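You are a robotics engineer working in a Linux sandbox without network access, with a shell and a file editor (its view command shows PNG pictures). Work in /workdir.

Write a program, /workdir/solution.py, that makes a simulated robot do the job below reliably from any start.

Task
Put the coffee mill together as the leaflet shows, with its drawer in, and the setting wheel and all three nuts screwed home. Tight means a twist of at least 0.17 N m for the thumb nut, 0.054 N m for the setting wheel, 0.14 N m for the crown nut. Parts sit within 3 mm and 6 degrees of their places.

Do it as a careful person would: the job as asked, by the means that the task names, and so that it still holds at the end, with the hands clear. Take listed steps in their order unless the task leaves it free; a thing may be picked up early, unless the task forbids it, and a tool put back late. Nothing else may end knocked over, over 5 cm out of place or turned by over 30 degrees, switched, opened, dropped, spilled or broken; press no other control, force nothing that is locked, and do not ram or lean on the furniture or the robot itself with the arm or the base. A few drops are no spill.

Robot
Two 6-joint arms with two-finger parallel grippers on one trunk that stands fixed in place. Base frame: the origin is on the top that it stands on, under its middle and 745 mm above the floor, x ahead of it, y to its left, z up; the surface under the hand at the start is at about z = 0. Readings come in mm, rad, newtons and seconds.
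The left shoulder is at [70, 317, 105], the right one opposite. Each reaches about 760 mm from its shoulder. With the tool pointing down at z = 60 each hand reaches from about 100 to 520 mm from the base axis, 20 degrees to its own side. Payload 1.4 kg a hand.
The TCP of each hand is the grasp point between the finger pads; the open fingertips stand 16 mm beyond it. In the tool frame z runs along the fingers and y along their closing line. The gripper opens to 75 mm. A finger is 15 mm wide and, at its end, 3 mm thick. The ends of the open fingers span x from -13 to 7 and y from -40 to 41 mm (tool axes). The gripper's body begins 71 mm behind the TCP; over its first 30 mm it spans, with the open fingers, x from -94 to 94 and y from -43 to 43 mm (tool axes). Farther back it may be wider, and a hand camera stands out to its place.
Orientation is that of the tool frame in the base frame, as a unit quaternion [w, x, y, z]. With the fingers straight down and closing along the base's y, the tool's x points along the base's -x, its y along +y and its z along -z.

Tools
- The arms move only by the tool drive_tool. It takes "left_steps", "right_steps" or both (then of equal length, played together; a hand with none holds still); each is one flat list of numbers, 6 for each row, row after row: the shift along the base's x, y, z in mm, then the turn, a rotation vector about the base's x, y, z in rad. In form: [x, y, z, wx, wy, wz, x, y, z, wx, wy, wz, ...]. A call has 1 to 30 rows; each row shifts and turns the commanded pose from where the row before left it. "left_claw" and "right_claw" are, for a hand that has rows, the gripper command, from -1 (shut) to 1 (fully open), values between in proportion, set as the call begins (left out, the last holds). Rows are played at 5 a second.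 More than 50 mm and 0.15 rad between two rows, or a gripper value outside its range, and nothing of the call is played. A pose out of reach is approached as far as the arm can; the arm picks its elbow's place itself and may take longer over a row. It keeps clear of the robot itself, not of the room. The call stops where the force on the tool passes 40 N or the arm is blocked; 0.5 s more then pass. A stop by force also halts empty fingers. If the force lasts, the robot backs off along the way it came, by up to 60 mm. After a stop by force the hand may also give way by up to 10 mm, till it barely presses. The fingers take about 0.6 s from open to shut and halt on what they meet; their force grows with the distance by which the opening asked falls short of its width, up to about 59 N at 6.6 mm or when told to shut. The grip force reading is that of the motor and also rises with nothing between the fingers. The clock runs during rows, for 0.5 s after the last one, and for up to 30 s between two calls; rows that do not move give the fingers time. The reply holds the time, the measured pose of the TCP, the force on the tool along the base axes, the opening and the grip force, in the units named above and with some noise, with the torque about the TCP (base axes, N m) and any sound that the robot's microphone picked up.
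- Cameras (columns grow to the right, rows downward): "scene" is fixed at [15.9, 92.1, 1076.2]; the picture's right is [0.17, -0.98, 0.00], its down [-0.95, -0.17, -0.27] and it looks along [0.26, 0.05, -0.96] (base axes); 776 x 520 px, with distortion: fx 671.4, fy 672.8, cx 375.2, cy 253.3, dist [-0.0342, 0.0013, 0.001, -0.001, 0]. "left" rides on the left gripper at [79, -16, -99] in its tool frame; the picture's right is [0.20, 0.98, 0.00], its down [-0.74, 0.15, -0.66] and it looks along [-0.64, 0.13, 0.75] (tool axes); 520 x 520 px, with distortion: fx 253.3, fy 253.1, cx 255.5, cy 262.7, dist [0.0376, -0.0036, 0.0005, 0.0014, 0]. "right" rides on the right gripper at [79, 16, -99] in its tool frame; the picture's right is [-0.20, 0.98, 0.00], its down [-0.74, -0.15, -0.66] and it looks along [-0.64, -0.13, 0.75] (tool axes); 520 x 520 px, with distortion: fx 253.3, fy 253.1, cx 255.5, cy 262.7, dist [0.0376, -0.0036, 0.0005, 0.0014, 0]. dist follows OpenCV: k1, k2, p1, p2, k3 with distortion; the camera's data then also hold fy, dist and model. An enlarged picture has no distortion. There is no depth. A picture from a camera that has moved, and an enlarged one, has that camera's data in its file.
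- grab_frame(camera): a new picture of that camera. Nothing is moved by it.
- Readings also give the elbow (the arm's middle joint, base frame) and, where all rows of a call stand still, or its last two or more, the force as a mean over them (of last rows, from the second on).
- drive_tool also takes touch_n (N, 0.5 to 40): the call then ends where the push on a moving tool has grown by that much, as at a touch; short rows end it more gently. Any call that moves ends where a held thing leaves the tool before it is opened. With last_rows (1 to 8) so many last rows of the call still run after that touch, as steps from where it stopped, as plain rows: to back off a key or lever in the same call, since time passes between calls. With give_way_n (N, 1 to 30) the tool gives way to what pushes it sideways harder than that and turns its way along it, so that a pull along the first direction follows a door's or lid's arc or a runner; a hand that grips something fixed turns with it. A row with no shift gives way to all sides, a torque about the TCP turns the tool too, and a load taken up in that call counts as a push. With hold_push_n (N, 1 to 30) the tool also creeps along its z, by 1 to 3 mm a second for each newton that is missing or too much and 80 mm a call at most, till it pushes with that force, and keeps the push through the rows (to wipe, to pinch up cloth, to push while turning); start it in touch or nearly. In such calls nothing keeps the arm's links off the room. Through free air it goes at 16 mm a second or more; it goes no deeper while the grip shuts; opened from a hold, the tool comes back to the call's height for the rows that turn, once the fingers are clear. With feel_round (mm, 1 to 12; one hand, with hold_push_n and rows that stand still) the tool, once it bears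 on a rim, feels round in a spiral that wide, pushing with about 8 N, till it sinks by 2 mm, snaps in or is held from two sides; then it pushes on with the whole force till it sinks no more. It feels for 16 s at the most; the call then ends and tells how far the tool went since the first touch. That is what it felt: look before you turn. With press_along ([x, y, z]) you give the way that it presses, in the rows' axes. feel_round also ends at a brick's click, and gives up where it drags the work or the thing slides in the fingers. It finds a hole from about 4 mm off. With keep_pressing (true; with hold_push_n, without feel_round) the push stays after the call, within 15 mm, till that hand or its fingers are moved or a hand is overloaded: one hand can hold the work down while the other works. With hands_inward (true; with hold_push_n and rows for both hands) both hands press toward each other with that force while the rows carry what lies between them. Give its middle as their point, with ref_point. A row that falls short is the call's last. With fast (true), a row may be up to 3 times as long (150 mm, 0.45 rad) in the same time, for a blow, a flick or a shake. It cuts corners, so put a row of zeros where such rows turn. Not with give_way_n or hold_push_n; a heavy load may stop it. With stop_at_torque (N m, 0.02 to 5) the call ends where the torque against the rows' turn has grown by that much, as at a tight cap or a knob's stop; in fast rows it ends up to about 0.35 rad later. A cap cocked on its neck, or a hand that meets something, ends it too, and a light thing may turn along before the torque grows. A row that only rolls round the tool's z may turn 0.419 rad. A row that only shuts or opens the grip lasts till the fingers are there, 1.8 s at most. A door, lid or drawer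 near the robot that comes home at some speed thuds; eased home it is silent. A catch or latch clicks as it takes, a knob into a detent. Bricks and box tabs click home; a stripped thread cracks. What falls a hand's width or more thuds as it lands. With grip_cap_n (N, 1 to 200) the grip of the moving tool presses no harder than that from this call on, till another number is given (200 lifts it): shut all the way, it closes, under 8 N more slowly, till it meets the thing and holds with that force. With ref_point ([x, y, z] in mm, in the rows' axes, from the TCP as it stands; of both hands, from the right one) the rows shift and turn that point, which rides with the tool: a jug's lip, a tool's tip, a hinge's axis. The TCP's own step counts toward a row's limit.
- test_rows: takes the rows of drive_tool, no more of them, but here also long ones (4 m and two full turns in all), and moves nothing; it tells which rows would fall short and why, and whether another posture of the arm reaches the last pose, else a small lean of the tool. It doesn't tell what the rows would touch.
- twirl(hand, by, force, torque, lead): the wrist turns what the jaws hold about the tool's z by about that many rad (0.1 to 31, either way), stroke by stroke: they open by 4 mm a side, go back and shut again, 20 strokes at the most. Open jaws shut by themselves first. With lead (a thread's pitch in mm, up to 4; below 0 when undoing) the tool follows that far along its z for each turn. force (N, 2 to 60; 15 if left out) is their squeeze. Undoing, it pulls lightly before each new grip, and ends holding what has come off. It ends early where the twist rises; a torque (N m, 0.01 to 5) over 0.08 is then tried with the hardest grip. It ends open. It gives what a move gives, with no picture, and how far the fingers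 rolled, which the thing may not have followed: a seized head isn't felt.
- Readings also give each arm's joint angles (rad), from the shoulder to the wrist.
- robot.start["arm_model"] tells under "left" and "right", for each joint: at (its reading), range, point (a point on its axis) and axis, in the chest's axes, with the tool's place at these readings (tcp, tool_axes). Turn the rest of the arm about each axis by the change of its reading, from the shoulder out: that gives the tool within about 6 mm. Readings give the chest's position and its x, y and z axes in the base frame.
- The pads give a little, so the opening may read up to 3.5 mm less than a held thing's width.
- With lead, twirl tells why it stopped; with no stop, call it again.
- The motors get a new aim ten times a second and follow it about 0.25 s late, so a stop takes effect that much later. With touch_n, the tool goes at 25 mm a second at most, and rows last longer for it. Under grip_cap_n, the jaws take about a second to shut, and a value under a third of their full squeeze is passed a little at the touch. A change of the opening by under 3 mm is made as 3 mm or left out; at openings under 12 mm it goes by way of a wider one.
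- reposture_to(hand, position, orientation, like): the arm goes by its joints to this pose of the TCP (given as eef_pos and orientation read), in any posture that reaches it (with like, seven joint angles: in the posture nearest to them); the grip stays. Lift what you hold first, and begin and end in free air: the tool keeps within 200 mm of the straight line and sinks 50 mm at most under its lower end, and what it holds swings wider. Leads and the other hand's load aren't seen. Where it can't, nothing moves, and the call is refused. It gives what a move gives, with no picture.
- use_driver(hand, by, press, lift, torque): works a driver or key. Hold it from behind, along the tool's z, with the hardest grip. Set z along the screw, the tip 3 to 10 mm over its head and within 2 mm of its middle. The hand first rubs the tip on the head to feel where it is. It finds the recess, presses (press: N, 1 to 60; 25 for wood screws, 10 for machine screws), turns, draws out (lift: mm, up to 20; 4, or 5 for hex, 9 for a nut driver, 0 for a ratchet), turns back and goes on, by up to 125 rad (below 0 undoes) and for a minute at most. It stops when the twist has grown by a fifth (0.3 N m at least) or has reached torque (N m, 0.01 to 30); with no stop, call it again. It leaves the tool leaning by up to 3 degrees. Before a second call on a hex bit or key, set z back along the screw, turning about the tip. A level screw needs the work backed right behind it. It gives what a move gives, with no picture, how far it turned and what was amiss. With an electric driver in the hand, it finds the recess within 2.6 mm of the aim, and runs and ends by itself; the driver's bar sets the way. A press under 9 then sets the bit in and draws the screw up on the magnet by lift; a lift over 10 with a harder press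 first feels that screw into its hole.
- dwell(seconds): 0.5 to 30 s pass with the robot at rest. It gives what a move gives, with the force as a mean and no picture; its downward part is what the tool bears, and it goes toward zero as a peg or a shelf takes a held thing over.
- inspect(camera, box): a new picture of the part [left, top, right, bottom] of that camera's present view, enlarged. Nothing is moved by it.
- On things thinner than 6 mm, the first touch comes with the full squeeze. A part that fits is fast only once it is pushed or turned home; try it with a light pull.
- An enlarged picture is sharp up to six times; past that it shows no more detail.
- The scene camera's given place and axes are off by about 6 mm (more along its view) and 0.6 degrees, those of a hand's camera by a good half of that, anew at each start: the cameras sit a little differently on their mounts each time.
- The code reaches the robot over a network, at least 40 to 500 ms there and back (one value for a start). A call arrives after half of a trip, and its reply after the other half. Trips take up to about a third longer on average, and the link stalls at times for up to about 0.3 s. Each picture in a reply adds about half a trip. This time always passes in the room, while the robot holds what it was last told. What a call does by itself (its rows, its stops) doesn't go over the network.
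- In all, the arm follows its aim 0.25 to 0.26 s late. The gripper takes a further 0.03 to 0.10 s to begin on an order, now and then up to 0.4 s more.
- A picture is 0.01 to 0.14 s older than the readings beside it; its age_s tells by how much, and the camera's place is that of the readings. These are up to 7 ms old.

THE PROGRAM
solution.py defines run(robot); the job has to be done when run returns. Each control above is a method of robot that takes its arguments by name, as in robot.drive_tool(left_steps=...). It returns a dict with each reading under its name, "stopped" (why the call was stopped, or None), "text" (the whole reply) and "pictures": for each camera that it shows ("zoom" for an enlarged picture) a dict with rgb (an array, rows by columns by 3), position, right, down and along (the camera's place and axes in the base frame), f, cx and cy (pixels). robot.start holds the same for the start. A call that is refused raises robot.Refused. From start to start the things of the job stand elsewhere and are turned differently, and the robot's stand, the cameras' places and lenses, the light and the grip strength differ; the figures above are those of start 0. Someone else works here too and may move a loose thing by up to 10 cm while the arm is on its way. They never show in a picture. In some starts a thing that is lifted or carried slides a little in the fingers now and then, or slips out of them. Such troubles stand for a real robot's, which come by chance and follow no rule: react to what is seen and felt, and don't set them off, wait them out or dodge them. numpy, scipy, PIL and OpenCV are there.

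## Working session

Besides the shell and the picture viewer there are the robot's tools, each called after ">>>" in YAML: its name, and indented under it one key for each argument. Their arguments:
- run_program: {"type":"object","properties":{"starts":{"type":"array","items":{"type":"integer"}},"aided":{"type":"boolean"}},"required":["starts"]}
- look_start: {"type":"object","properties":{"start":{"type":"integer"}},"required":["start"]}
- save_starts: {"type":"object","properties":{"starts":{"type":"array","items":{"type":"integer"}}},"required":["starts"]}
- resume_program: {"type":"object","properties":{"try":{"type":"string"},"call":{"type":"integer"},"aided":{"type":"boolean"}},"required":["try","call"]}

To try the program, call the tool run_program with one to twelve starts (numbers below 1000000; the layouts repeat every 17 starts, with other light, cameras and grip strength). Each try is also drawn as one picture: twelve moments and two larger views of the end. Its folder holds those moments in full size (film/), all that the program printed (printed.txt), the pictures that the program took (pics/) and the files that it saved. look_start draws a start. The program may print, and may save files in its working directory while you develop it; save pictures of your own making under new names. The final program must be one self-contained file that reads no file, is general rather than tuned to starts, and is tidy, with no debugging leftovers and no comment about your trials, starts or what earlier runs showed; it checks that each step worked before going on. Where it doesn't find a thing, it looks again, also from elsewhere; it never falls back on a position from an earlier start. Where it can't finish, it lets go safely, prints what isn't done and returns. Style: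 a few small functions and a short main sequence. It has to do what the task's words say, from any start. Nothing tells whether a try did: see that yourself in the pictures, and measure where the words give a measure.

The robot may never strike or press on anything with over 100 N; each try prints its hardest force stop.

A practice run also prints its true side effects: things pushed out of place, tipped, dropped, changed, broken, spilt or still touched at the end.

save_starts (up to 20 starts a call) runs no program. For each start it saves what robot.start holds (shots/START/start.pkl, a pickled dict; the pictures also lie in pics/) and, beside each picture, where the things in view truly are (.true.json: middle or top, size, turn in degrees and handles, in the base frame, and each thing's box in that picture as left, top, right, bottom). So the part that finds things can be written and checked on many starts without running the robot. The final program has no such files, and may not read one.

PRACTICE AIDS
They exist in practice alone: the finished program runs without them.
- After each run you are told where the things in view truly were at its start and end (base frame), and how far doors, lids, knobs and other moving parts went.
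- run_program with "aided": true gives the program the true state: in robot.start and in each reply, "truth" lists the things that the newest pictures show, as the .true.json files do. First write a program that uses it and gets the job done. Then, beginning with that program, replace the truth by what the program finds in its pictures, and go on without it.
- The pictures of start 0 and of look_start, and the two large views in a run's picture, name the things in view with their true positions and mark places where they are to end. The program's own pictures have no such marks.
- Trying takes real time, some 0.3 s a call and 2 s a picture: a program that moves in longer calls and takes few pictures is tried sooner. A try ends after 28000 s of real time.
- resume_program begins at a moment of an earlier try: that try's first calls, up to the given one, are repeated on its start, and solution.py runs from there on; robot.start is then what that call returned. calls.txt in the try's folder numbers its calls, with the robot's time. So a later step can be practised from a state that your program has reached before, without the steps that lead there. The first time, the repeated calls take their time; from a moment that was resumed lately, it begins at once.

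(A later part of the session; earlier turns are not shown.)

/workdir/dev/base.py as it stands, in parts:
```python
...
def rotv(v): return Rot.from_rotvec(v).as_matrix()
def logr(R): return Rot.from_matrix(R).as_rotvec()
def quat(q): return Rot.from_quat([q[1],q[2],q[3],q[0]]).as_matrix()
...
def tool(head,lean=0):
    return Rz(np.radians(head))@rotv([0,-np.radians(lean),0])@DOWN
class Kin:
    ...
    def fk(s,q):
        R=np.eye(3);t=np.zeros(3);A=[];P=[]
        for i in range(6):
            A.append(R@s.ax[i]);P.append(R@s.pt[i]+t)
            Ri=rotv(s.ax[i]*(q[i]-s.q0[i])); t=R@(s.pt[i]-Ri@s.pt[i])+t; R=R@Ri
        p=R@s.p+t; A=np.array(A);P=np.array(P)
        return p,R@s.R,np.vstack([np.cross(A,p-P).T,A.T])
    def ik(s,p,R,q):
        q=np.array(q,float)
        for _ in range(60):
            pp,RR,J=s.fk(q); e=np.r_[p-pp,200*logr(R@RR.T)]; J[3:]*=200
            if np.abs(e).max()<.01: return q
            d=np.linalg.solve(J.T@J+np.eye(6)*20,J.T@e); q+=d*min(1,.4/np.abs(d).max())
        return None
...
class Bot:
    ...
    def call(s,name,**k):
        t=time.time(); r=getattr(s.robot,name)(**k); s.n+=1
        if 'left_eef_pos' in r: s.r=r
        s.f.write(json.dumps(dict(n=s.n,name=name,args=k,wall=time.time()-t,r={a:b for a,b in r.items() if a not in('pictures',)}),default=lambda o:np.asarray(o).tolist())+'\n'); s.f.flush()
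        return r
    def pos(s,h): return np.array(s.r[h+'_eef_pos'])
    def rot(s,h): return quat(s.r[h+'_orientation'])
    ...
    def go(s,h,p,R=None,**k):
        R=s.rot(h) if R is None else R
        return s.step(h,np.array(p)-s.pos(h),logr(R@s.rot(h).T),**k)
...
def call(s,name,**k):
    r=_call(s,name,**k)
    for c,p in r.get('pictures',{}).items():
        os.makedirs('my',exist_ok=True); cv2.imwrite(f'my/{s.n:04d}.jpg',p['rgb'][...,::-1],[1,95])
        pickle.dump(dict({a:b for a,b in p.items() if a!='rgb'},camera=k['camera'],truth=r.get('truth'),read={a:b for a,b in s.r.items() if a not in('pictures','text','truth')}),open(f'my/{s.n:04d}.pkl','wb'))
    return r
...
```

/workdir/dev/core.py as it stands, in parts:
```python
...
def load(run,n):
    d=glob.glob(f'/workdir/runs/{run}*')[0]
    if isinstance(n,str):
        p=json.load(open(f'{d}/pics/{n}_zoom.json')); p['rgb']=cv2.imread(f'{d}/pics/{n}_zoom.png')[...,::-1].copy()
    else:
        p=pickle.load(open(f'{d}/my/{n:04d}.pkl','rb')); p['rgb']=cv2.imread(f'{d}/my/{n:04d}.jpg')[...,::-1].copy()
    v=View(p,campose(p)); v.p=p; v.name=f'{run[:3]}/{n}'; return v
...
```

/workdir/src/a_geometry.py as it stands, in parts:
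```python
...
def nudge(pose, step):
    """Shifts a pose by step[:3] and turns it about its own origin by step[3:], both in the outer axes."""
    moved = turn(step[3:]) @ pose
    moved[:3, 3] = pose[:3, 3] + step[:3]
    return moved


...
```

View /workdir/v/b.png

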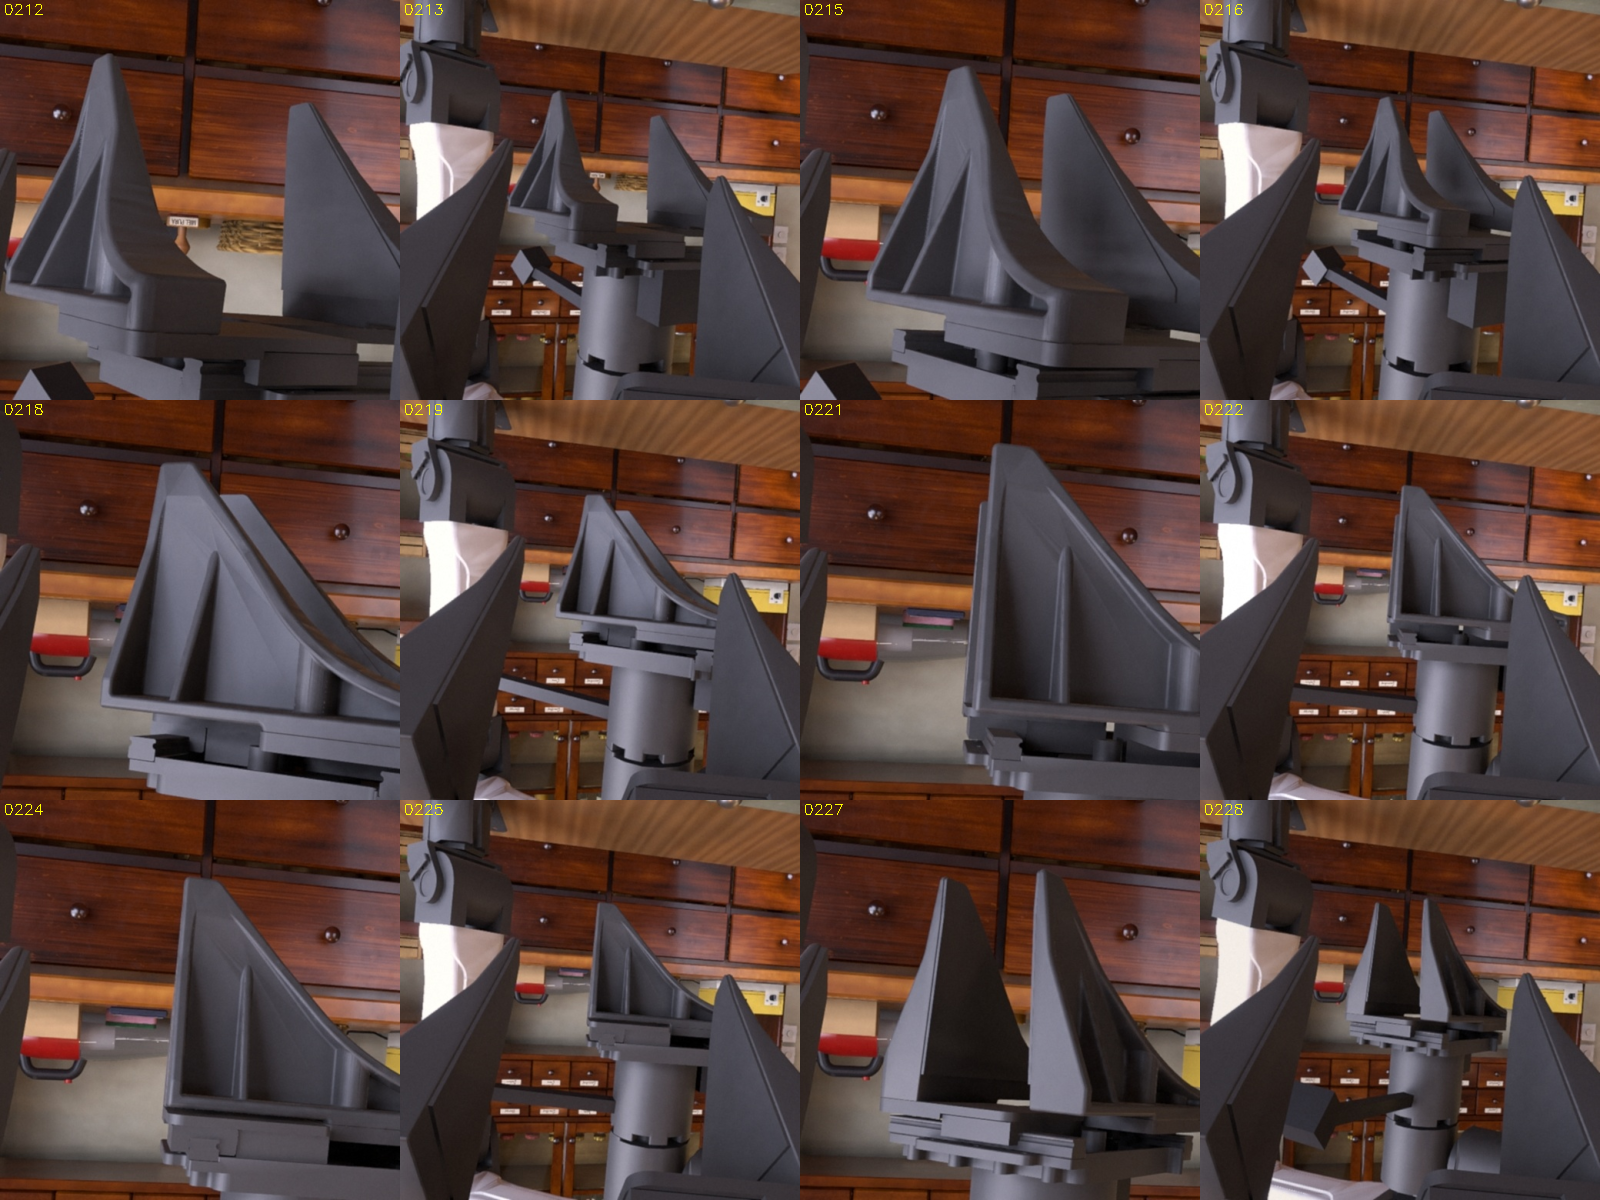

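```bash
cd /workdir/dev; cat > errfit.py <<'E'
from core import *
from base import Kin
from scipy.optimize import least_squares
np.set_printoptions(precision=2,suppress=True,linewidth=200)
for st in (9,2):
  s=pickle.load(open(f'../shots/{st}/start.pkl','rb')); D=pickle.load(open(f'err{st}.pkl','rb'))
  for h in ('left','right'):
    K=Kin(s['arm_model'][h],np.array([0,0,105.]))
    d=[x for x in D if x[1]==h and (x[0]<56 or x[0]>176) and x[2]>.6]
    def FK(q):
        p,R,J=K.fk(q); T=np.eye(4);T[:3,:3]=R;T[:3,3]=p; return T,J
    e=np.array([gap(FK(x[3])[0],x[4]) for x in d]); print(st,h,len(d),'fk vs read',e[:,:3].std(0),np.degrees(e[:,3:]).std(0))
    for mode in (0,1,2):
        def res(x,raw=False):
            r=[]
            for n,_,_,q,t,tt in d:
                T0,J=FK(q); dq=x[:6].copy()
                if mode>=1:
                    g=(J[2]-0)/300; dq=dq+np.r_[0,x[15:19],0]*g
                if mode>=2: dq=dq+x[19:25]*(q-d[0][3])
                T=FK(q+dq)[0]@inv(T0)@t@nudge(np.eye(4),x[6:12])
                r.append(gap(T,at(x[12],x[13],0,x[14])@tt)*[1,1,1,150,150,150])
            r=np.array(r)
            return r if raw else np.r_[r.ravel(),.3*x/np.r_[[.05]*6,[3]*3,[.005]*3,3,3,.4,[.03]*4,[.02]*6]]
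        o=least_squares(res,np.zeros(25),x_scale='jac'); r=res(o.x,True); x=o.x
        print(' mode',mode,'rms',r[:,:3].std(0),np.degrees(r[:,3:].std(0)/150),'dq',np.degrees(x[:6]),'cam',x[6:9],np.degrees(x[9:12]),'obj',x[12:15],'g',np.degrees(x[15:19]),x[19:25]*(mode==2))
  d=[x for x in D if 56<=x[0]<=176]
  if st==9:
    for a,b in zip(d[:-1],d[1:]):
        u=gap(a[4],b[4]);w=gap(a[5],b[5]); print(b[0],'read',u[:3],np.degrees(u[3:]),'true',w[:3],np.degrees(w[3:]))
E
OPENBLAS_NUM_THREADS=1 python3 errfit.py
```

```text
9 left 26 fk vs read [0.19 0.23 0.25] [0.05 0.08 0.05]
 mode 0 rms [0.45 0.74 0.54] [0.21 0.12 0.16] dq [-0.45 -0.48  0.91 -1.72  1.17 -5.09] cam [ 5.22  4.61 -7.58] [-0.17 -0.13  0.01] obj [ 4.33 11.24 -0.2 ] g [0. 0. 0. 0.] [0. 0. 0. 0. 0. 0.]
 mode 1 rms [0.47 0.68 0.5 ] [0.21 0.13 0.16] dq [-0.5  -1.23  2.08 -1.94  1.17 -5.07] cam [ 4.99  4.66 -8.56] [-0.18 -0.14  0.01] obj [ 3.6  11.47 -0.13] g [-0.58  0.81 -0.69  0.44] [0. 0. 0. 0. 0. 0.]
 mode 2 rms [0.46 0.66 0.47] [0.21 0.11 0.15] dq [-0.31  0.07  0.16 -1.78  1.18 -5.07] cam [ 5.14  4.63 -7.89] [-0.17 -0.13  0.01] obj [ 4.7  11.08 -0.24] g [ 0.81 -0.79  0.73 -0.01] [-0.01  0.01 -0.01 -0.01 -0.   -0.  ]
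9 right 16 fk vs read [0.19 0.33 0.21] [0.08 0.07 0.06]
 mode 0 rms [0.4  0.79 0.6 ] [0.13 0.12 0.22] dq [ 0.41 -0.42  0.78 -0.16  2.39 -1.79] cam [ 1.72 -2.68 -4.83] [0.02 0.12 0.  ] obj [-1.07 -3.85 -0.18] g [0. 0. 0. 0.] [0. 0. 0. 0. 0. 0.]
 mode 1 rms [0.32 0.71 0.55] [0.13 0.09 0.23] dq [ 0.38 -1.45  1.09  0.01  2.37 -1.77] cam [ 1.93 -2.86 -3.66] [0.04 0.13 0.01] obj [-1.56 -4.34 -0.23] g [-0.71  0.33 -1.14 -0.04] [0. 0. 0. 0. 0. 0.]
 mode 2 rms [0.36 0.63 0.54] [0.13 0.09 0.22] dq [ 0.52 -0.92  0.57  0.03  2.42 -1.77] cam [ 1.26 -2.62 -4.5 ] [-0.01  0.02  0.01] obj [-0.67 -3.66 -0.14] g [-0.49 -0.11 -1.05  1.02] [-0.01 -0.   -0.    0.   -0.01  0.  ]
58 read [ 0.9  0.  -0.7] [0.16 0.2  0.15] true [ 0.56 -0.04 -0.67] [0.14 0.15 0.2 ]
60 read [ 0.9 -0.1  0.3] [0. 0. 0.] true [ 0.9  -0.21  0.36] [0.06 0.01 0.02]
62 read [ 0.4  0.5 -0.7] [ 0.03  0.11 -0.  ] true [ 0.2   0.75 -0.67] [ 0.03  0.14 -0.05]
64 read [0.9 0.7 0.3] [-0.02 -0.12 -0.14] true [1.07 0.69 0.24] [ 0.01 -0.08 -0.16]
66 read [0.  0.  0.1] [-0.01  0.01  0.14] true [-0.08  0.18  0.03] [-0.1  -0.07  0.11]
68 read [-0.3 -0.7  0.2] [ 0.01 -0.01 -0.14] true [ 0.02 -0.25  0.12] [ 0.03  0.03 -0.03]
70 read [0.  0.2 0. ] [0. 0. 0.] true [-0.13  0.17  0.01] [-0.02 -0.03 -0.02]
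72 read [-0.5  0.1 -0.4] [ 0.04  0.11 -0.11] true [-0.38 -0.04 -0.28] [ 0.12  0.18 -0.03]
74 read [ 0.  -0.3 -0.2] [0. 0. 0.] true [ 0.42 -0.14 -0.38] [-0.02  0.02  0.03]
76 read [-0.2  0.3  0.3] [-0.03 -0.11  0.  ] true [-0.25  0.09  0.23] [-0.02 -0.14  0.01]
78 read [ 0.  -0.1  0. ] [0. 0. 0.] true [0.1  0.05 0.01] [-0.07  0.03 -0.04]
80 read [-0.5  0.5  0.2] [-0.06  0.26  0.13] true [-0.94  0.13  0.13] [-0.    0.24  0.08]
82 read [0.2 0.4 0. ] [ 0.11 -0.03  0.01] true [0.19 0.08 0.07] [ 0.1   0.02 -0.03]
84 read [0.4 0.4 0.1] [0. 0. 0.] true [0.33 0.45 0.11] [-0.05 -0.04 -0.09]
86 read [ 0.2  0.8 -0.2] [0. 0. 0.] true [ 0.32  0.89 -0.31] [0.01 0.01 0.01]
88 read [0.4 1.  0.1] [-0.01  0.    0.11] true [0.33 1.03 0.28] [-0.06  0.01  0.21]
90 read [-0.1 -0.1  0. ] [0. 0. 0.] true [-0.08 -0.02 -0.07] [ 0.1  -0.09  0.04]
92 read [-0.3 -0.7  0.1] [ 0.02 -0.01 -0.25] true [-0.17 -0.12  0.1 ] [ 0.01  0.05 -0.17]
94 read [-0.1 -0.2  0. ] [0. 0. 0.] true [-0.05  0.12  0.07] [-0.06 -0.04  0.05]
96 read [-0.1 -0.3  0.1] [0. 0. 0.] true [-0.    0.01  0.04] [-0.03 -0.01  0.01]
98 read [-0.5 -1.3 -0.2] [-0.11  0.03 -0.01] true [-0.5  -1.29 -0.35] [-0.07  0.01 -0.04]
100 read [-0.1 -0.5  0.3] [-0.03 -0.11  0.  ] true [-0.09 -0.56  0.35] [-0.05 -0.13  0.02]
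102 read [0.  0.1 0.1] [ 0.01 -0.   -0.11] true [0.05 0.09 0.14] [ 0.04  0.04 -0.12]
104 read [0.1 0.1 0. ] [-0.01  0.    0.11] true [-0.01 -0.   -0.09] [-0.05 -0.01  0.08]
106 read [-0.2  0.2  0.2] [ 0.03  0.11 -0.  ] true [-0.34 -0.11  0.14] [0.13 0.08 0.04]
108 read [ 0.  -0.2  1.1] [-0.03 -0.11  0.  ] true [0.02 0.06 1.29] [-0.14 -0.03 -0.05]
110 read [0.1 0.  0.1] [0. 0. 0.] true [ 0.14 -0.03  0.08] [ 0.01  0.01 -0.  ]
112 read [ 0.  -0.1  0.1] [0. 0. 0.] true [-0.   -0.12  0.11] [-0.01 -0.01  0.03]
114 read [0.1 0.  0.1] [0. 0. 0.] true [-0.05  0.03  0.06] [-0.01 -0.04 -0.02]
116 read [ 0.  -0.2  0. ] [0. 0. 0.] true [ 0.07 -0.02  0.02] [ 0.01  0.   -0.  ]
118 read [ 0.2 -0.2 -0.1] [-0.03 -0.11  0.  ] true [ 0.25 -0.17 -0.02] [-0.05 -0.09  0.02]
120 read [0.3 0.2 0. ] [-0.14 -0.08 -0.01] true [ 0.37 -0.29  0.14] [-0.04 -0.03 -0.04]
122 read [-0.6  0.3 -2.3] [0.17 0.19 0.01] true [-0.4   0.45 -2.3 ] [0.14 0.16 0.07]
124 read [-0.1 -0.3 -0.1] [ 0.03  0.11 -0.  ] true [-0.17 -0.36 -0.05] [ 0.06  0.1  -0.03]
126 read [0.  0.3 0.1] [0. 0. 0.] true [ 0.07 -0.12  0.15] [ 0.06  0.07 -0.04]
128 read [-0.2 -0.3  0. ] [0. 0. 0.] true [-0.24  0.03 -0.14] [-0.03 -0.07  0.06]
130 read [-0.2 -0.9  0.1] [ 0.31 -0.2  -0.08] true [-0.29 -1.08 -0.13] [ 0.22 -0.13 -0.06]
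132 read [-0.8  0.2 -0.3] [ 0.55  0.21 -0.19] true [-0.62  0.16 -0.15] [ 0.57  0.26 -0.08]
134 read [ 0.7 -0.1  0.4] [1.06 0.07 0.33] true [ 0.23 -0.06  0.47] [0.89 0.03 0.26]
136 read [ 0.4 -0.1  0.1] [-0.28 -0.17 -0.05] true [ 0.58 -0.35  0.04] [-0.11 -0.15 -0.  ]
138 read [ 0.   0.1 -0.1] [-0.65  0.3   0.19] true [-0.25 -0.63  0.09] [-0.66  0.25 -0.1 ]
140 read [ 0.  -0.3  0.7] [-0.74 -0.16 -0.19] true [0.07 0.   0.4 ] [-0.67 -0.21 -0.26]
142 read [-0.2 -0.3  0.2] [-0.97  0.38  0.02] true [-0.1  -0.43  0.13] [-0.87  0.47  0.09]
144 read [-0.1  0.1 -0.7] [ 0.43 -0.23 -0.18] true [ 0.03  0.64 -0.75] [ 0.38 -0.2   0.09]
146 read [-1.   0.2 -0.1] [ 0.13  0.44 -0.12] true [-0.88  0.6  -0.03] [-0.    0.35 -0.19]
148 read [-0.2  0.7  0.5] [0.08 0.82 0.22] true [-0.28 -0.06  0.66] [0.12 0.84 0.11]
150 read [ 0.7 -0.2 -0.6] [-0.01  0.83 -0.15] true [ 0.82 -0.05 -0.7 ] [-0.    0.75 -0.14]
152 read [ 0.8  0.7 -0.1] [ 0.08 -0.14  0.01] true [ 0.98  1.05 -0.2 ] [0.02 0.02 0.08]
154 read [ 0.4 -0.8  0.9] [-0.39 -0.96  0.13] true [ 0.01 -0.97  0.86] [-0.34 -1.05  0.1 ]
156 read [ 0.4  0.3 -0.4] [-0.08 -0.82 -0.22] true [ 0.48  0.97 -0.26] [-0.14 -0.83 -0.18]
158 read [ 0.3  0.1 -0.3] [ 0.13 -0.87 -0.09] true [ 0.58 -0.16 -0.34] [ 0.18 -0.82 -0.07]
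160 read [-1.5  0.  -0.1] [0.07 0.35 0.24] true [-1.74  0.42 -0.17] [-0.01  0.26  0.19]
162 read [-0.1 -0.2  0.1] [-0.16  0.05  0.57] true [ 0.06 -0.83  0.08] [-0.09  0.19  0.56]
164 read [0.1 0.3 0. ] [-0.05  0.04  0.72] true [-0.54 -0.43  0.22] [ 0.04 -0.09  0.56]
166 read [-0.3 -0.5  0. ] [-0.18  0.07  0.93] true [-0.3  -0.26 -0.06] [-0.38  0.13  0.93]
168 read [0.2 0.4 0. ] [ 0.13 -0.04 -0.24] true [-0.09  0.11 -0.01] [ 0.22 -0.11 -0.25]
170 read [-0.2 -0.1  0.1] [ 0.19  0.06 -0.68] true [0.31 0.58 0.17] [ 0.29  0.11 -0.51]
172 read [0.2 0.2 0.1] [ 0.15 -0.18 -0.93] true [ 0.35  0.35 -0.08] [ 0.03 -0.18 -0.94]
174 read [0.3 0.4 0. ] [-0.07 -0.   -0.62] true [0.34 0.61 0.02] [-0.02 -0.02 -0.54]
176 read [0.3 0.3 0. ] [ 0.05 -0.12  0.37] true [ 0.14  0.52 -0.21] [-0.02 -0.19  0.3 ]
2 left 26 fk vs read [0.19 0.24 0.21] [0.05 0.06 0.08]
 mode 0 rms [0.58 0.81 0.45] [0.24 0.23 0.13] dq [-0.14 -0.58  1.13 -0.26  1.85  2.18] cam [ 4.25  0.39 -6.84] [-0.11 -0.14 -0.02] obj [-0.51  3.23  0.11] g [0. 0. 0. 0.] [0. 0. 0. 0. 0. 0.]
 mode 1 rms [0.58 0.76 0.4 ] [0.23 0.24 0.13] dq [-0.17 -1.49  2.21 -0.42  1.85  2.22] cam [ 4.07  0.41 -7.5 ] [-0.11 -0.14 -0.01] obj [-1.23  3.52  0.18] g [-0.75  0.77 -0.92  0.44] [0. 0. 0. 0. 0. 0.]
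 mode 2 rms [0.53 0.74 0.39] [0.23 0.24 0.13] dq [-0.05 -0.57  0.88 -0.11  1.88  2.22] cam [ 3.83  0.43 -6.92] [-0.11 -0.25 -0.02] obj [-0.62  3.05  0.11] g [ 0.26 -0.33  1.14  0.86] [-0.01  0.01 -0.   -0.02 -0.01  0.  ]
2 right 16 fk vs read [0.22 0.22 0.32] [0.06 0.08 0.07]
 mode 0 rms [0.39 0.81 0.56] [0.15 0.09 0.2 ] dq [ 0.48 -0.23  0.37 -0.59  1.54  0.03] cam [-0.17  1.7   0.52] [ 0.48 -0.49  0.02] obj [ 1.53 -2.45  0.09] g [0. 0. 0. 0.] [0. 0. 0. 0. 0. 0.]
 mode 1 rms [0.34 0.72 0.49] [0.12 0.1  0.2 ] dq [ 0.44 -1.36  0.9  -0.49  1.53  0.07] cam [0.03 1.51 1.49] [ 0.51 -0.47  0.01] obj [ 0.84 -2.93  0.02] g [-0.74  0.42 -1.07  0.13] [0. 0. 0. 0. 0. 0.]
 mode 2 rms [0.32 0.66 0.48] [0.12 0.09 0.19] dq [ 0.59 -0.71  0.24 -0.71  1.72  0.03] cam [-0.63  1.78  0.89] [ 0.43 -0.6   0.01] obj [ 1.94 -2.16  0.13] g [-0.58  0.1  -1.51  1.35] [-0.01 -0.    0.    0.01 -0.01  0.  ]
```

```bash
cd /workdir/dev; cat > fric.py <<'E'
from base import *
np.set_printoptions(precision=2,suppress=True,linewidth=200)
st=9
s=pickle.load(open(f'../shots/{st}/start.pkl','rb'))
h='left';K=Kin(s['arm_model'][h],np.array([0,0,105.]))
p=np.array(s[h+'_eef_pos']);R=quat(s[h+'_orientation']);q=np.array(s[h+'_joint angles'])[[0,1,3,4,5,6]]
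for l in open(f'../runs/006_start{st}/log.jsonl'):
    d=json.loads(l)
    if d['name']!='drive_tool' or h+'_steps' not in d['args']: continue
    for row in np.reshape(d['args'][h+'_steps'],(-1,6)): p=p+row[:3]; R=rotv(row[3:])@R
    qr=np.array(d['r'][h+'_joint angles'])[[0,1,3,4,5,6]]; qc=K.ik(p,R,qr)
    if d['n']<30 or 50<d['n']<130: print(d['n'],'move',((qc-q)*1000).round().astype(int),'cmd-read',((qc-qr)*1000).round().astype(int),p-d['r'][h+'_eef_pos'],d['r'][h+'_force'])
    q=qc
E
python3 fric.py
```

```text
2 move [ 334 -383   60   58 -234  361] cmd-read [-5 -9 10 -3 -7 -6] [-0.6 -0.6 -0.3] [0.0, 0.4, -0.9]
3 move [913  63  33 -76 128 318] cmd-read [ 17   6  -5 -14   7  16] [ 3.57 -3.82  0.64] [0.3, -1.0, -0.8]
5 move [  41   90  -43 -248 -193 -194] cmd-read [  6   8  -7 -14  -1  -1] [ 4.17 -3.39  1.43] [-0.6, 0.1, -0.4]
7 move [ 211  138 -161  281   93 -245] cmd-read [  6   9 -16  12   6   0] [-0.02 -0.73  1.69] [-1.2, 0.4, -1.5]
9 move [  16  156 -160  168  121 -329] cmd-read [  6   9 -10   4   4   1] [ 1.12 -1.39  0.79] [1.3, 0.4, 0.4]
11 move [-187  -31   58 -123 -148   71] cmd-read [ -5 -10   4  -6 -11   1] [-0.19 -0.15  1.31] [1.0, -0.9, 0.8]
13 move [  37   -4  -50  123  303 1940] cmd-read [ -3  -1 -18  14   5   2] [0.07 1.56 4.21] [-0.1, 0.1, -0.6]
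15 move [   82   -59    52  -197  -124 -1049] cmd-read [ -1   1  -9   5  -6 -12] [ 0.55 -0.33  2.4 ] [0.2, -0.8, 1.0]
17 move [ -47  166 -171  183   71  508] cmd-read [ -1  13 -22  14   8   5] [1.88 0.72 1.95] [-2.1, 1.0, -2.7]
19 move [  40 -161  191  -13   24  178] cmd-read [  0   6 -10   9   8   2] [0.55 0.79 1.34] [2.7, -1.2, 1.1]
21 move [ 104  -69  112 -303  362  317] cmd-read [-1 -2  0 -2 12  1] [1.38 1.84 1.48] [3.2, -0.9, 2.4]
23 move [ -32   82 -135  281 -161  320] cmd-read [ -6   7 -15  10  -4   0] [ 1.34 -0.16  2.15] [-0.5, 1.2, -0.1]
25 move [-380   65  -60   44 -191 -284] cmd-read [-3  7 -5  3 -5 -7] [ 0.05 -0.06 -0.34] [-3.7, 0.7, -2.5]
27 move [  161  -293   322   -73  -297 -2071] cmd-read [ -2  -1  -3   9  -9 -11] [-1.1  -0.15  0.91] [1.7, -0.9, 1.3]
29 move [ 179   13  -33  -54  440 2070] cmd-read [ -4  17 -25  12   4  -4] [2.81 0.32 2.85] [-0.9, 1.8, -1.6]
51 move [-205  108 -127    5 -166   17] cmd-read [-11  17 -27   7  -5  -9] [5.62 0.88 2.1 ] [-3.3, 0.5, -1.9]
53 move [ 228 -191  216 -258  726 2494] cmd-read [ -6  26 -36  14   3  -7] [5.35 0.09 3.45] [-0.7, 2.9, -2.3]
55 move [ -192    58   -97   124  -486 -1198] cmd-read [ -6  25 -30   9   1 -13] [5.95 0.19 1.75] [-0.8, 0.0, -0.5]
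57 move [-1  4 -3  0  0 -1] cmd-read [ -7  24 -31   9   1 -12] [6.05 0.19 2.45] [-1.5, 1.3, -1.3]
59 move [-1  4 -3  0  0 -1] cmd-read [ -6  23 -31   9   1 -12] [6.15 0.29 2.15] [-2.8, -0.6, -1.6]
61 move [-1  4 -3  0  0 -1] cmd-read [ -7  24 -34   9   0 -13] [ 6.75 -0.21  2.85] [-2.2, -0.1, -1.8]
63 move [-1  4 -3  0  0 -1] cmd-read [ -5  25 -35   9   0 -11] [ 6.85 -0.91  2.55] [-3.2, -0.2, -2.2]
65 move [ 1 -4  3  0  0  1] cmd-read [ -3  22 -31   9   0 -10] [ 5.85 -0.91  2.45] [-1.6, 0.3, -1.4]
67 move [ 1 -4  3  0  0  1] cmd-read [ -4  20 -28   9   1  -9] [ 5.15 -0.21  2.25] [-0.4, 0.0, 0.2]
69 move [ 1 -4  3  0  0  1] cmd-read [ -3  17 -24   9   1  -7] [ 4.15 -0.41  2.25] [-0.4, -0.1, 0.0]
71 move [ 1 -4  3  0  0  1] cmd-read [ -1  13 -24   9   1  -6] [ 3.65 -0.51  2.65] [1.5, -0.6, 0.4]
73 move [ 1 -4  3  0  0  1] cmd-read [ -2   9 -20   9   1  -5] [ 2.65 -0.21  2.85] [0.1, -0.4, 0.3]
75 move [ 1 -4  3  0  0  1] cmd-read [  1   8 -17   9   2  -4] [ 1.85 -0.51  2.55] [1.7, -0.3, -0.1]
77 move [-1  4 -3  0  0 -1] cmd-read [  0  11 -20   9   1  -5] [ 2.85 -0.41  2.55] [1.6, -0.2, 1.2]
79 move [-1  4 -3  0  0 -1] cmd-read [ -1  15 -24   5   1  -6] [ 4.35 -0.91  2.35] [-0.2, 0.5, 0.3]
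81 move [-3 -1  1  0 -1 -3] cmd-read [ -3  14 -23   5   1  -8] [ 4.15 -0.31  2.35] [-0.3, 0.6, -0.3]
83 move [-3 -1  1  0 -1 -3] cmd-read [ -3  12 -20   5   0  -9] [3.75 0.29 2.25] [-0.1, -0.7, -0.7]
85 move [-3 -1  1  0 -1 -3] cmd-read [ -5  11 -19   5  -1 -11] [3.55 0.49 2.45] [1.4, -1.5, 0.0]
87 move [-3 -1  1  0 -1 -3] cmd-read [ -5  10 -18   5  -1 -11] [3.15 0.49 2.35] [0.2, -1.2, -1.0]
89 move [ 3  1 -1  0  1  3] cmd-read [ -2  11 -20   5  -1  -7] [ 3.25 -0.41  2.35] [-0.5, -0.4, -0.3]
91 move [ 3  1 -1  0  1  3] cmd-read [  1  12 -21   5   0  -4] [ 3.55 -0.71  2.25] [0.4, -0.2, 0.8]
93 move [ 3  1 -1  0  1  3] cmd-read [  2  14 -23   5   1  -1] [ 3.65 -1.51  2.25] [0.1, 0.2, 0.7]
95 move [ 3  1 -1  0  1  3] cmd-read [  4  15 -24   5   1   1] [ 3.75 -2.21  2.15] [0.1, 0.0, 0.5]
97 move [ 3  1 -1  0  1  3] cmd-read [  4  16 -24   5   2   1] [ 4.25 -1.91  2.35] [-0.9, 0.4, -2.7]
99 move [ 3  1 -1  0  1  3] cmd-read [  5  18 -25   5   2   3] [ 4.35 -2.41  2.05] [-1.0, 1.1, -1.2]
101 move [-3 -1  1  0 -1 -3] cmd-read [  0  16 -24   5   2  -1] [ 4.35 -1.51  1.95] [-0.6, 0.5, -0.5]
103 move [-3 -1  1  0 -1 -3] cmd-read [ -1  15 -23   5   1  -4] [ 4.25 -0.61  1.95] [-0.2, 1.1, -0.7]
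105 move [ 0  1 -5  4  0  0] cmd-read [ -1  16 -26   7   1  -4] [ 4.45 -0.81  2.75] [-1.2, 1.2, -1.5]
107 move [ 0  1 -5  4  0  0] cmd-read [ -1  17 -26   6   1  -4] [ 4.45 -0.61  2.65] [-0.6, 0.7, -2.7]
109 move [ 0  1 -5  4  0  0] cmd-read [ -1  18 -31  10   1  -4] [ 4.35 -0.61  3.55] [-1.0, -0.3, -1.3]
111 move [ 0  1 -5  4  0  0] cmd-read [ -1  18 -35  14   1  -4] [ 4.35 -0.51  4.45] [-1.0, 0.8, -1.4]
113 move [ 0 -1  5 -4  0  0] cmd-read [ -1  18 -31  10   3  -4] [ 4.25 -0.51  3.35] [-0.7, 0.0, -0.7]
115 move [ 0 -1  5 -4  0  0] cmd-read [ -1  17 -26   6   3  -4] [ 4.25 -0.31  2.35] [-0.8, 1.9, -0.6]
117 move [ 0 -1  5 -4  0  0] cmd-read [ -3  16 -21   4   3  -6] [ 4.05 -0.11  1.45] [0.2, 1.1, -0.2]
119 move [ 0 -1  5 -4  0  0] cmd-read [ -1  15 -16   2   3  -4] [ 3.75 -0.31  0.45] [1.7, 0.5, 2.3]
121 move [ 0 -1  5 -4  0  0] cmd-read [ -1  14 -21   3   3  -6] [ 4.35 -0.61  1.75] [-0.5, 0.4, -0.7]
123 move [ 0 -1  5 -4  0  0] cmd-read [ -3  13 -16  -1   3  -6] [ 4.45 -0.31  0.85] [0.5, -0.5, 1.4]
125 move [ 0  1 -5  4  0  0] cmd-read [ -1  14 -21   3   3  -6] [ 4.45 -0.61  1.75] [-0.2, -0.5, -0.2]
127 move [ 0  1 -5  4  0  0] cmd-read [ -3  15 -26   7   3  -6] [ 4.65 -0.31  2.75] [1.5, 0.0, -0.1]
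129 move [ 9  5 -4  5 15  6] cmd-read [  0  20 -30  12  11  -2] [4.85 0.59 2.65] [0.7, 0.1, 0.1]
```

```bash
cd /workdir; cat > solution.py <<'E'
import sys; sys.path.insert(0,'/workdir/dev')
from base import *
def run(robot):
    b=Bot(robot); rng=np.random.default_rng(1); h='left'
    b.go('left',[220,420,190],tool(0,20))
    b.go('left',[200,130,150],tool(-45,3))
    p0=b.pos(h); R0=b.rot(h)
    f=open('out.txt','w')
    def do(tag,rows,**k):
        rows=[list(r)+[0]*(6-len(r)) for r in rows]
        r=b.call('drive_tool',left_steps=[float(x) for row in rows for x in row],**k)
        print(tag,(b.pos(h)-p0).round(1),np.degrees(logr(b.rot(h)@R0.T)).round(1),r['left_force'],r['time'],file=f)
    for i in range(3): do('zero',[[0,0,0]])
    for ax,n in ((0,'x'),(2,'z')):
        e=np.eye(3)[ax]
        for i in range(3): do('+10'+n,[10*e]); do('-10'+n,[-10*e])
        for i in range(2): do('+-10'+n,[10*e,0*e,-10*e,0*e])
        for i in range(2): do('-+10'+n,[-10*e,0*e,10*e,0*e])
        for i in range(4): do('+2.5'+n,[2.5*e])
        for i in range(4): do('-2.5'+n,[-2.5*e])
    z=np.array([0,0,1.])
    for i in range(3): do('updown',[12*z,0*z,-6*z,-6*z,0*z])
    for d in ([1,0,0],[1,0,0],[-1,0,0],[-.5,0,0],[0,1,0],[0,-.5,0],[0,-.5,0],[-.5,0,0]):
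        u=np.array([5,5,12.]); do('re %s'%d,[u+d,0*z,-u/2,-u/2,0*z])
    def dither(d,amp=np.array([3,3,3,0,0,0.]),n=8):
        pts=[np.r_[d,0,0,0]+amp*(1-i/n)*(-1)**i for i in range(n+1) for _ in (0,1)]
        return list(np.diff([np.zeros(6)]+pts,axis=0))
    for d in ([0,0,0],[0,0,0],[1,0,0],[1,0,0],[-1,0,0],[-.5,0,0],[0,1,0],[0,-.5,0],[0,-.5,0],[-.5,0,0],[0,0,1],[0,0,-1]):
        do('dither %s'%d,dither(d,np.array([5,0,4,0,0,0.])))
    f.close()
E
```

```text
(no output)
```

>>> run_program:
  starts: [9]
  aided: true

```text
start 9: the program ran to its end; ended at 130 s after 64 calls; force stops 0; side effects: none; picture: runs/007_start9/film.png
truly, at the start (base frame, mm): mill box middle [298.0, 214.0, 69.0], turned -80.0 degrees; grounds drawer middle [275.0, 508.0, 29.0], turned -87.0 degrees; burr seat middle [288.0, 375.0, 21.0], turned 3.0 degrees; burr ring middle [417.0, 449.0, 18.0], turned -87.0 degrees; burr spindle middle [426.0, 374.0, 64.0], turned -87.0 degrees; bean hopper middle [424.0, -169.0, 24.0], turned -89.0 degrees; brass pillar middle [417.0, 551.0, 33.0], turned -87.0 degrees; brass pillar middle [419.0, 506.0, 33.0], turned -87.0 degrees; bearing bridge middle [392.0, -79.0, 19.0], turned 1.0 degrees; thrust washer middle [257.0, -81.0, 18.0], turned -89.0 degrees; mill crank middle [330.0, -17.0, 34.0], turned 1.0 degrees; thumb nut middle [243.0, -142.0, 14.0], turned -89.0 degrees; thumb nut middle [244.0, -197.0, 14.0], turned -89.0 degrees; setting wheel middle [308.0, -136.0, 13.0], turned -89.0 degrees; crown nut middle [309.0, -196.0, 17.0], turned -89.0 degrees; crank board middle [343.0, -105.0, 8.0], turned -89.0 degrees
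truly, at the end (base frame, mm): mill box middle [298.0, 214.0, 69.0], turned -80.0 degrees; grounds drawer middle [275.0, 508.0, 29.0], turned -87.0 degrees; burr seat middle [288.0, 375.0, 21.0], turned 3.0 degrees; burr ring middle [417.0, 449.0, 18.0], turned -87.0 degrees; burr spindle middle [426.0, 374.0, 64.0], turned -87.0 degrees; bean hopper middle [424.0, -169.0, 24.0], turned -89.0 degrees; brass pillar middle [417.0, 551.0, 33.0], turned -87.0 degrees; brass pillar middle [419.0, 506.0, 33.0], turned -87.0 degrees; bearing bridge middle [392.0, -79.0, 19.0], turned 1.0 degrees; mill crank middle [330.0, -17.0, 34.0], turned 1.0 degrees; thumb nut middle [243.0, -142.0, 14.0], turned -89.0 degrees; thumb nut middle [244.0, -197.0, 14.0], turned -89.0 degrees; setting wheel middle [308.0, -136.0, 13.0], turned -89.0 degrees; crown nut middle [309.0, -196.0, 17.0], turned -89.0 degrees; crank board middle [343.0, -105.0, 8.0], turned -89.0 degrees; burr board middle [342.0, 450.0, 11.0], turned -87.0 degrees
```

```bash
cd /workdir; cat runs/007*/out.txt
```

```text
zero [ 0.3 -0.7 -0.1] [0. 0. 0.] [-0.5, 0.9, -1.5] 5.8
zero [ 0.3 -0.8 -0.1] [0. 0. 0.] [-1.8, 1.9, -1.5] 6.9
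zero [ 0.4 -0.8 -0.1] [0. 0. 0.] [-1.6, 1.4, -1.1] 8.1
+10x [10.  -0.4  0.2] [0.1 0.1 0.1] [-1.6, 1.3, -1.7] 9.2
-10x [ 4.5 -2.7  0.7] [-0.1  0.  -0.1] [1.0, -0.3, 1.4] 10.3
+10x [10.3 -1.2  1. ] [-0.1 -0.1 -0. ] [-1.8, 0.7, -0.5] 11.5
-10x [ 4.2 -2.8  2.2] [-0.1 -0.1 -0. ] [3.4, -1.9, 1.5] 12.7
+10x [10.5 -0.6  2.2] [-0.2 -0.1  0.1] [-1.9, 2.6, -2.2] 13.8
-10x [ 4.  -2.2  2.1] [-0.1  0.  -0. ] [1.5, -0.7, 1.8] 14.9
+-10x [ 4.8 -1.9  2. ] [ 0.   0.1 -0.1] [1.5, -0.8, 0.2] 16.6
+-10x [ 3.9 -2.   1. ] [ 0.1  0.3 -0.1] [0.9, -0.9, 0.5] 18.4
-+10x [ 1.8 -0.6  2. ] [-0.2  0.2 -0. ] [-2.0, 1.0, -0.8] 20.1
-+10x [ 1.9 -0.5  3.2] [-0.3 -0.   0.1] [-1.0, 1.4, -0.9] 21.7
+2.5x [ 3.7 -0.1  2.3] [0.  0.1 0.1] [-2.4, 0.1, -0.3] 23.0
+2.5x [5.7 0.1 1.9] [0.1 0.2 0.1] [-1.6, 1.8, -1.8] 24.1
+2.5x [ 8.1 -0.1  1.3] [0.1 0.2 0.1] [-1.0, 0.7, -0.6] 25.3
+2.5x [10.5  0.   1.8] [0.1 0.2 0.1] [-2.8, 1.3, -1.8] 26.4
-2.5x [10.1 -0.5  2.1] [ 0.   0.1 -0. ] [-0.3, 0.1, 0.4] 27.6
-2.5x [ 9.5 -1.6  2. ] [-0.1 -0.1 -0. ] [-0.3, -0.3, 1.0] 28.8
-2.5x [ 7.2 -2.5  1.5] [ 0.   0.1 -0.1] [1.1, -1.3, 1.6] 29.8
-2.5x [ 6.  -3.3  1.5] [ 0.   0.1 -0.1] [1.4, -1.1, 1.6] 30.9
+10z [ 4.3 -1.9  9.3] [ 0.3  0.4 -0.1] [-0.5, 1.0, -3.1] 32.0
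-10z [ 4.7 -2.9  3.2] [ 0.1  0.2 -0.1] [1.4, -0.6, 1.2] 33.1
+10z [ 3.7 -0.6  9.8] [ 0.3  0.5 -0.1] [0.7, 1.2, -1.5] 34.3
-10z [ 4.2 -2.   3.8] [ 0.1  0.3 -0.1] [1.3, -1.2, 0.6] 35.4
+10z [ 3.2 -0.2 10.2] [ 0.3  0.5 -0. ] [-0.4, 0.2, -2.4] 36.5
-10z [ 4.7 -1.8  3.4] [-0.   0.3  0.1] [1.7, -3.1, 2.0] 37.7
+-10z [ 4.5 -2.7  2.7] [-0.1  0.1 -0. ] [0.4, -1.2, 2.4] 39.4
+-10z [ 4.5 -2.7  2.2] [-0.1  0.1 -0. ] [1.9, -0.8, 1.1] 41.0
-+10z [ 3.8 -1.4 -0.9] [ 0.1  0.3 -0. ] [1.1, 1.3, -1.1] 42.8
-+10z [ 2.4  0.3 -2.1] [ 0.5  0.7 -0. ] [-0.1, 0.4, -0.8] 44.5
+2.5z [ 2.6 -0.4  0.9] [ 0.3  0.5 -0. ] [0.1, -0.1, -1.7] 45.7
+2.5z [ 2.8 -1.1  3.5] [ 0.   0.4 -0. ] [-0.1, 0.9, -1.8] 46.8
+2.5z [ 2.4 -0.7  6. ] [ 0.2  0.4 -0. ] [-0.1, 0.6, -0.9] 47.9
+2.5z [ 2.1 -0.3  8.3] [ 0.2  0.5 -0. ] [0.3, 0.3, -1.5] 49.0
-2.5z [ 2.3 -0.5  8.1] [ 0.2  0.4 -0. ] [0.2, -0.2, -0.8] 50.1
-2.5z [ 3.2 -1.6  7.8] [-0.1  0.1 -0. ] [1.2, -1.1, 1.0] 51.2
-2.5z [ 2.6 -1.1  4.8] [ 0.   0.4 -0. ] [0.2, -0.6, 0.9] 52.4
-2.5z [ 2.4 -0.9  2.8] [ 0.2  0.4 -0. ] [-0.1, 0.0, 0.0] 53.5
updown [ 3.4 -1.4  2.9] [-0.1  0.2  0.1] [0.1, -0.9, -0.1] 55.5
updown [ 3.3 -0.9  2.5] [-0.   0.3 -0. ] [1.3, -1.9, 1.3] 57.4
updown [ 3.2 -0.9  3. ] [-0.   0.3 -0. ] [1.2, 0.1, 1.1] 59.5
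re [1, 0, 0] [ 5.4 -1.   3.1] [-0.3 -0.  -0.2] [0.3, -0.1, 1.3] 61.5
re [1, 0, 0] [ 6.6 -0.8  4.3] [-0.4 -0.1 -0. ] [0.2, -1.6, 0.7] 63.5
re [-1, 0, 0] [ 4.9 -0.6  2.7] [-0.2  0.2 -0.1] [0.2, 0.2, 0.9] 65.4
re [-0.5, 0, 0] [ 4.7 -0.4  2.9] [-0.1  0.1 -0.1] [1.1, -0.4, 0.7] 67.2
re [0, 1, 0] [2.6 0.5 2.3] [ 0.2  0.4 -0.1] [1.0, -0.9, 0.4] 69.2
re [0, -0.5, 0] [ 5.1 -0.6  4.6] [-0.3 -0.  -0. ] [0.9, 0.0, 0.9] 71.1
re [0, -0.5, 0] [ 5.1 -0.9  4.6] [-0.3 -0.  -0. ] [1.1, 0.0, 1.9] 73.0
re [-0.5, 0, 0] [ 3.9 -1.9  3.9] [-0.3 -0.  -0.2] [0.8, -0.5, 0.8] 75.0
dither [0, 0, 0] [ 1.8 -1.8  0.1] [-0.   0.3  0.1] [-0.4, 0.3, -0.6] 79.6
dither [0, 0, 0] [ 1.9 -1.8  0.6] [-0.   0.3 -0. ] [0.7, 0.2, 0.5] 84.1
dither [1, 0, 0] [ 3.7 -1.9  2.5] [-0.2  0.1 -0. ] [0.2, 0.3, 0.6] 88.6
dither [1, 0, 0] [ 4.8 -2.2  2.5] [-0.2  0.1 -0.1] [0.2, 0.0, 1.0] 93.2
dither [-1, 0, 0] [ 2.5 -1.5  0.2] [ 0.   0.4 -0. ] [-0.5, -1.3, 0.2] 97.8
dither [-0.5, 0, 0] [ 2.6 -2.3  1.7] [-0.2  0.1 -0. ] [-0.8, 0.5, -0.8] 102.3
dither [0, 1, 0] [ 1.8 -0.7  1.7] [ 0.   0.4 -0. ] [-0.3, 0.1, 0.3] 106.9
dither [0, -0.5, 0] [ 1.1 -1.7  1.8] [-0.   0.3 -0. ] [0.2, -0.4, -0.3] 111.4
dither [0, -0.5, 0] [ 1.5 -1.4  1.1] [-0.2  0.1 -0. ] [-1.6, 1.2, -0.9] 116.0
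dither [-0.5, 0, 0] [ 1.6 -1.9  2. ] [-0.2  0.2  0.1] [0.3, -0.4, -1.2] 120.5
dither [0, 0, 1] [ 0.7 -1.1  2.7] [-0.1  0.1 -0.1] [0.7, 0.5, -0.3] 125.0
dither [0, 0, -1] [-0.1 -1.7  1.8] [-0.1  0.3  0.1] [-0.5, -0.1, -1.1] 129.5
```

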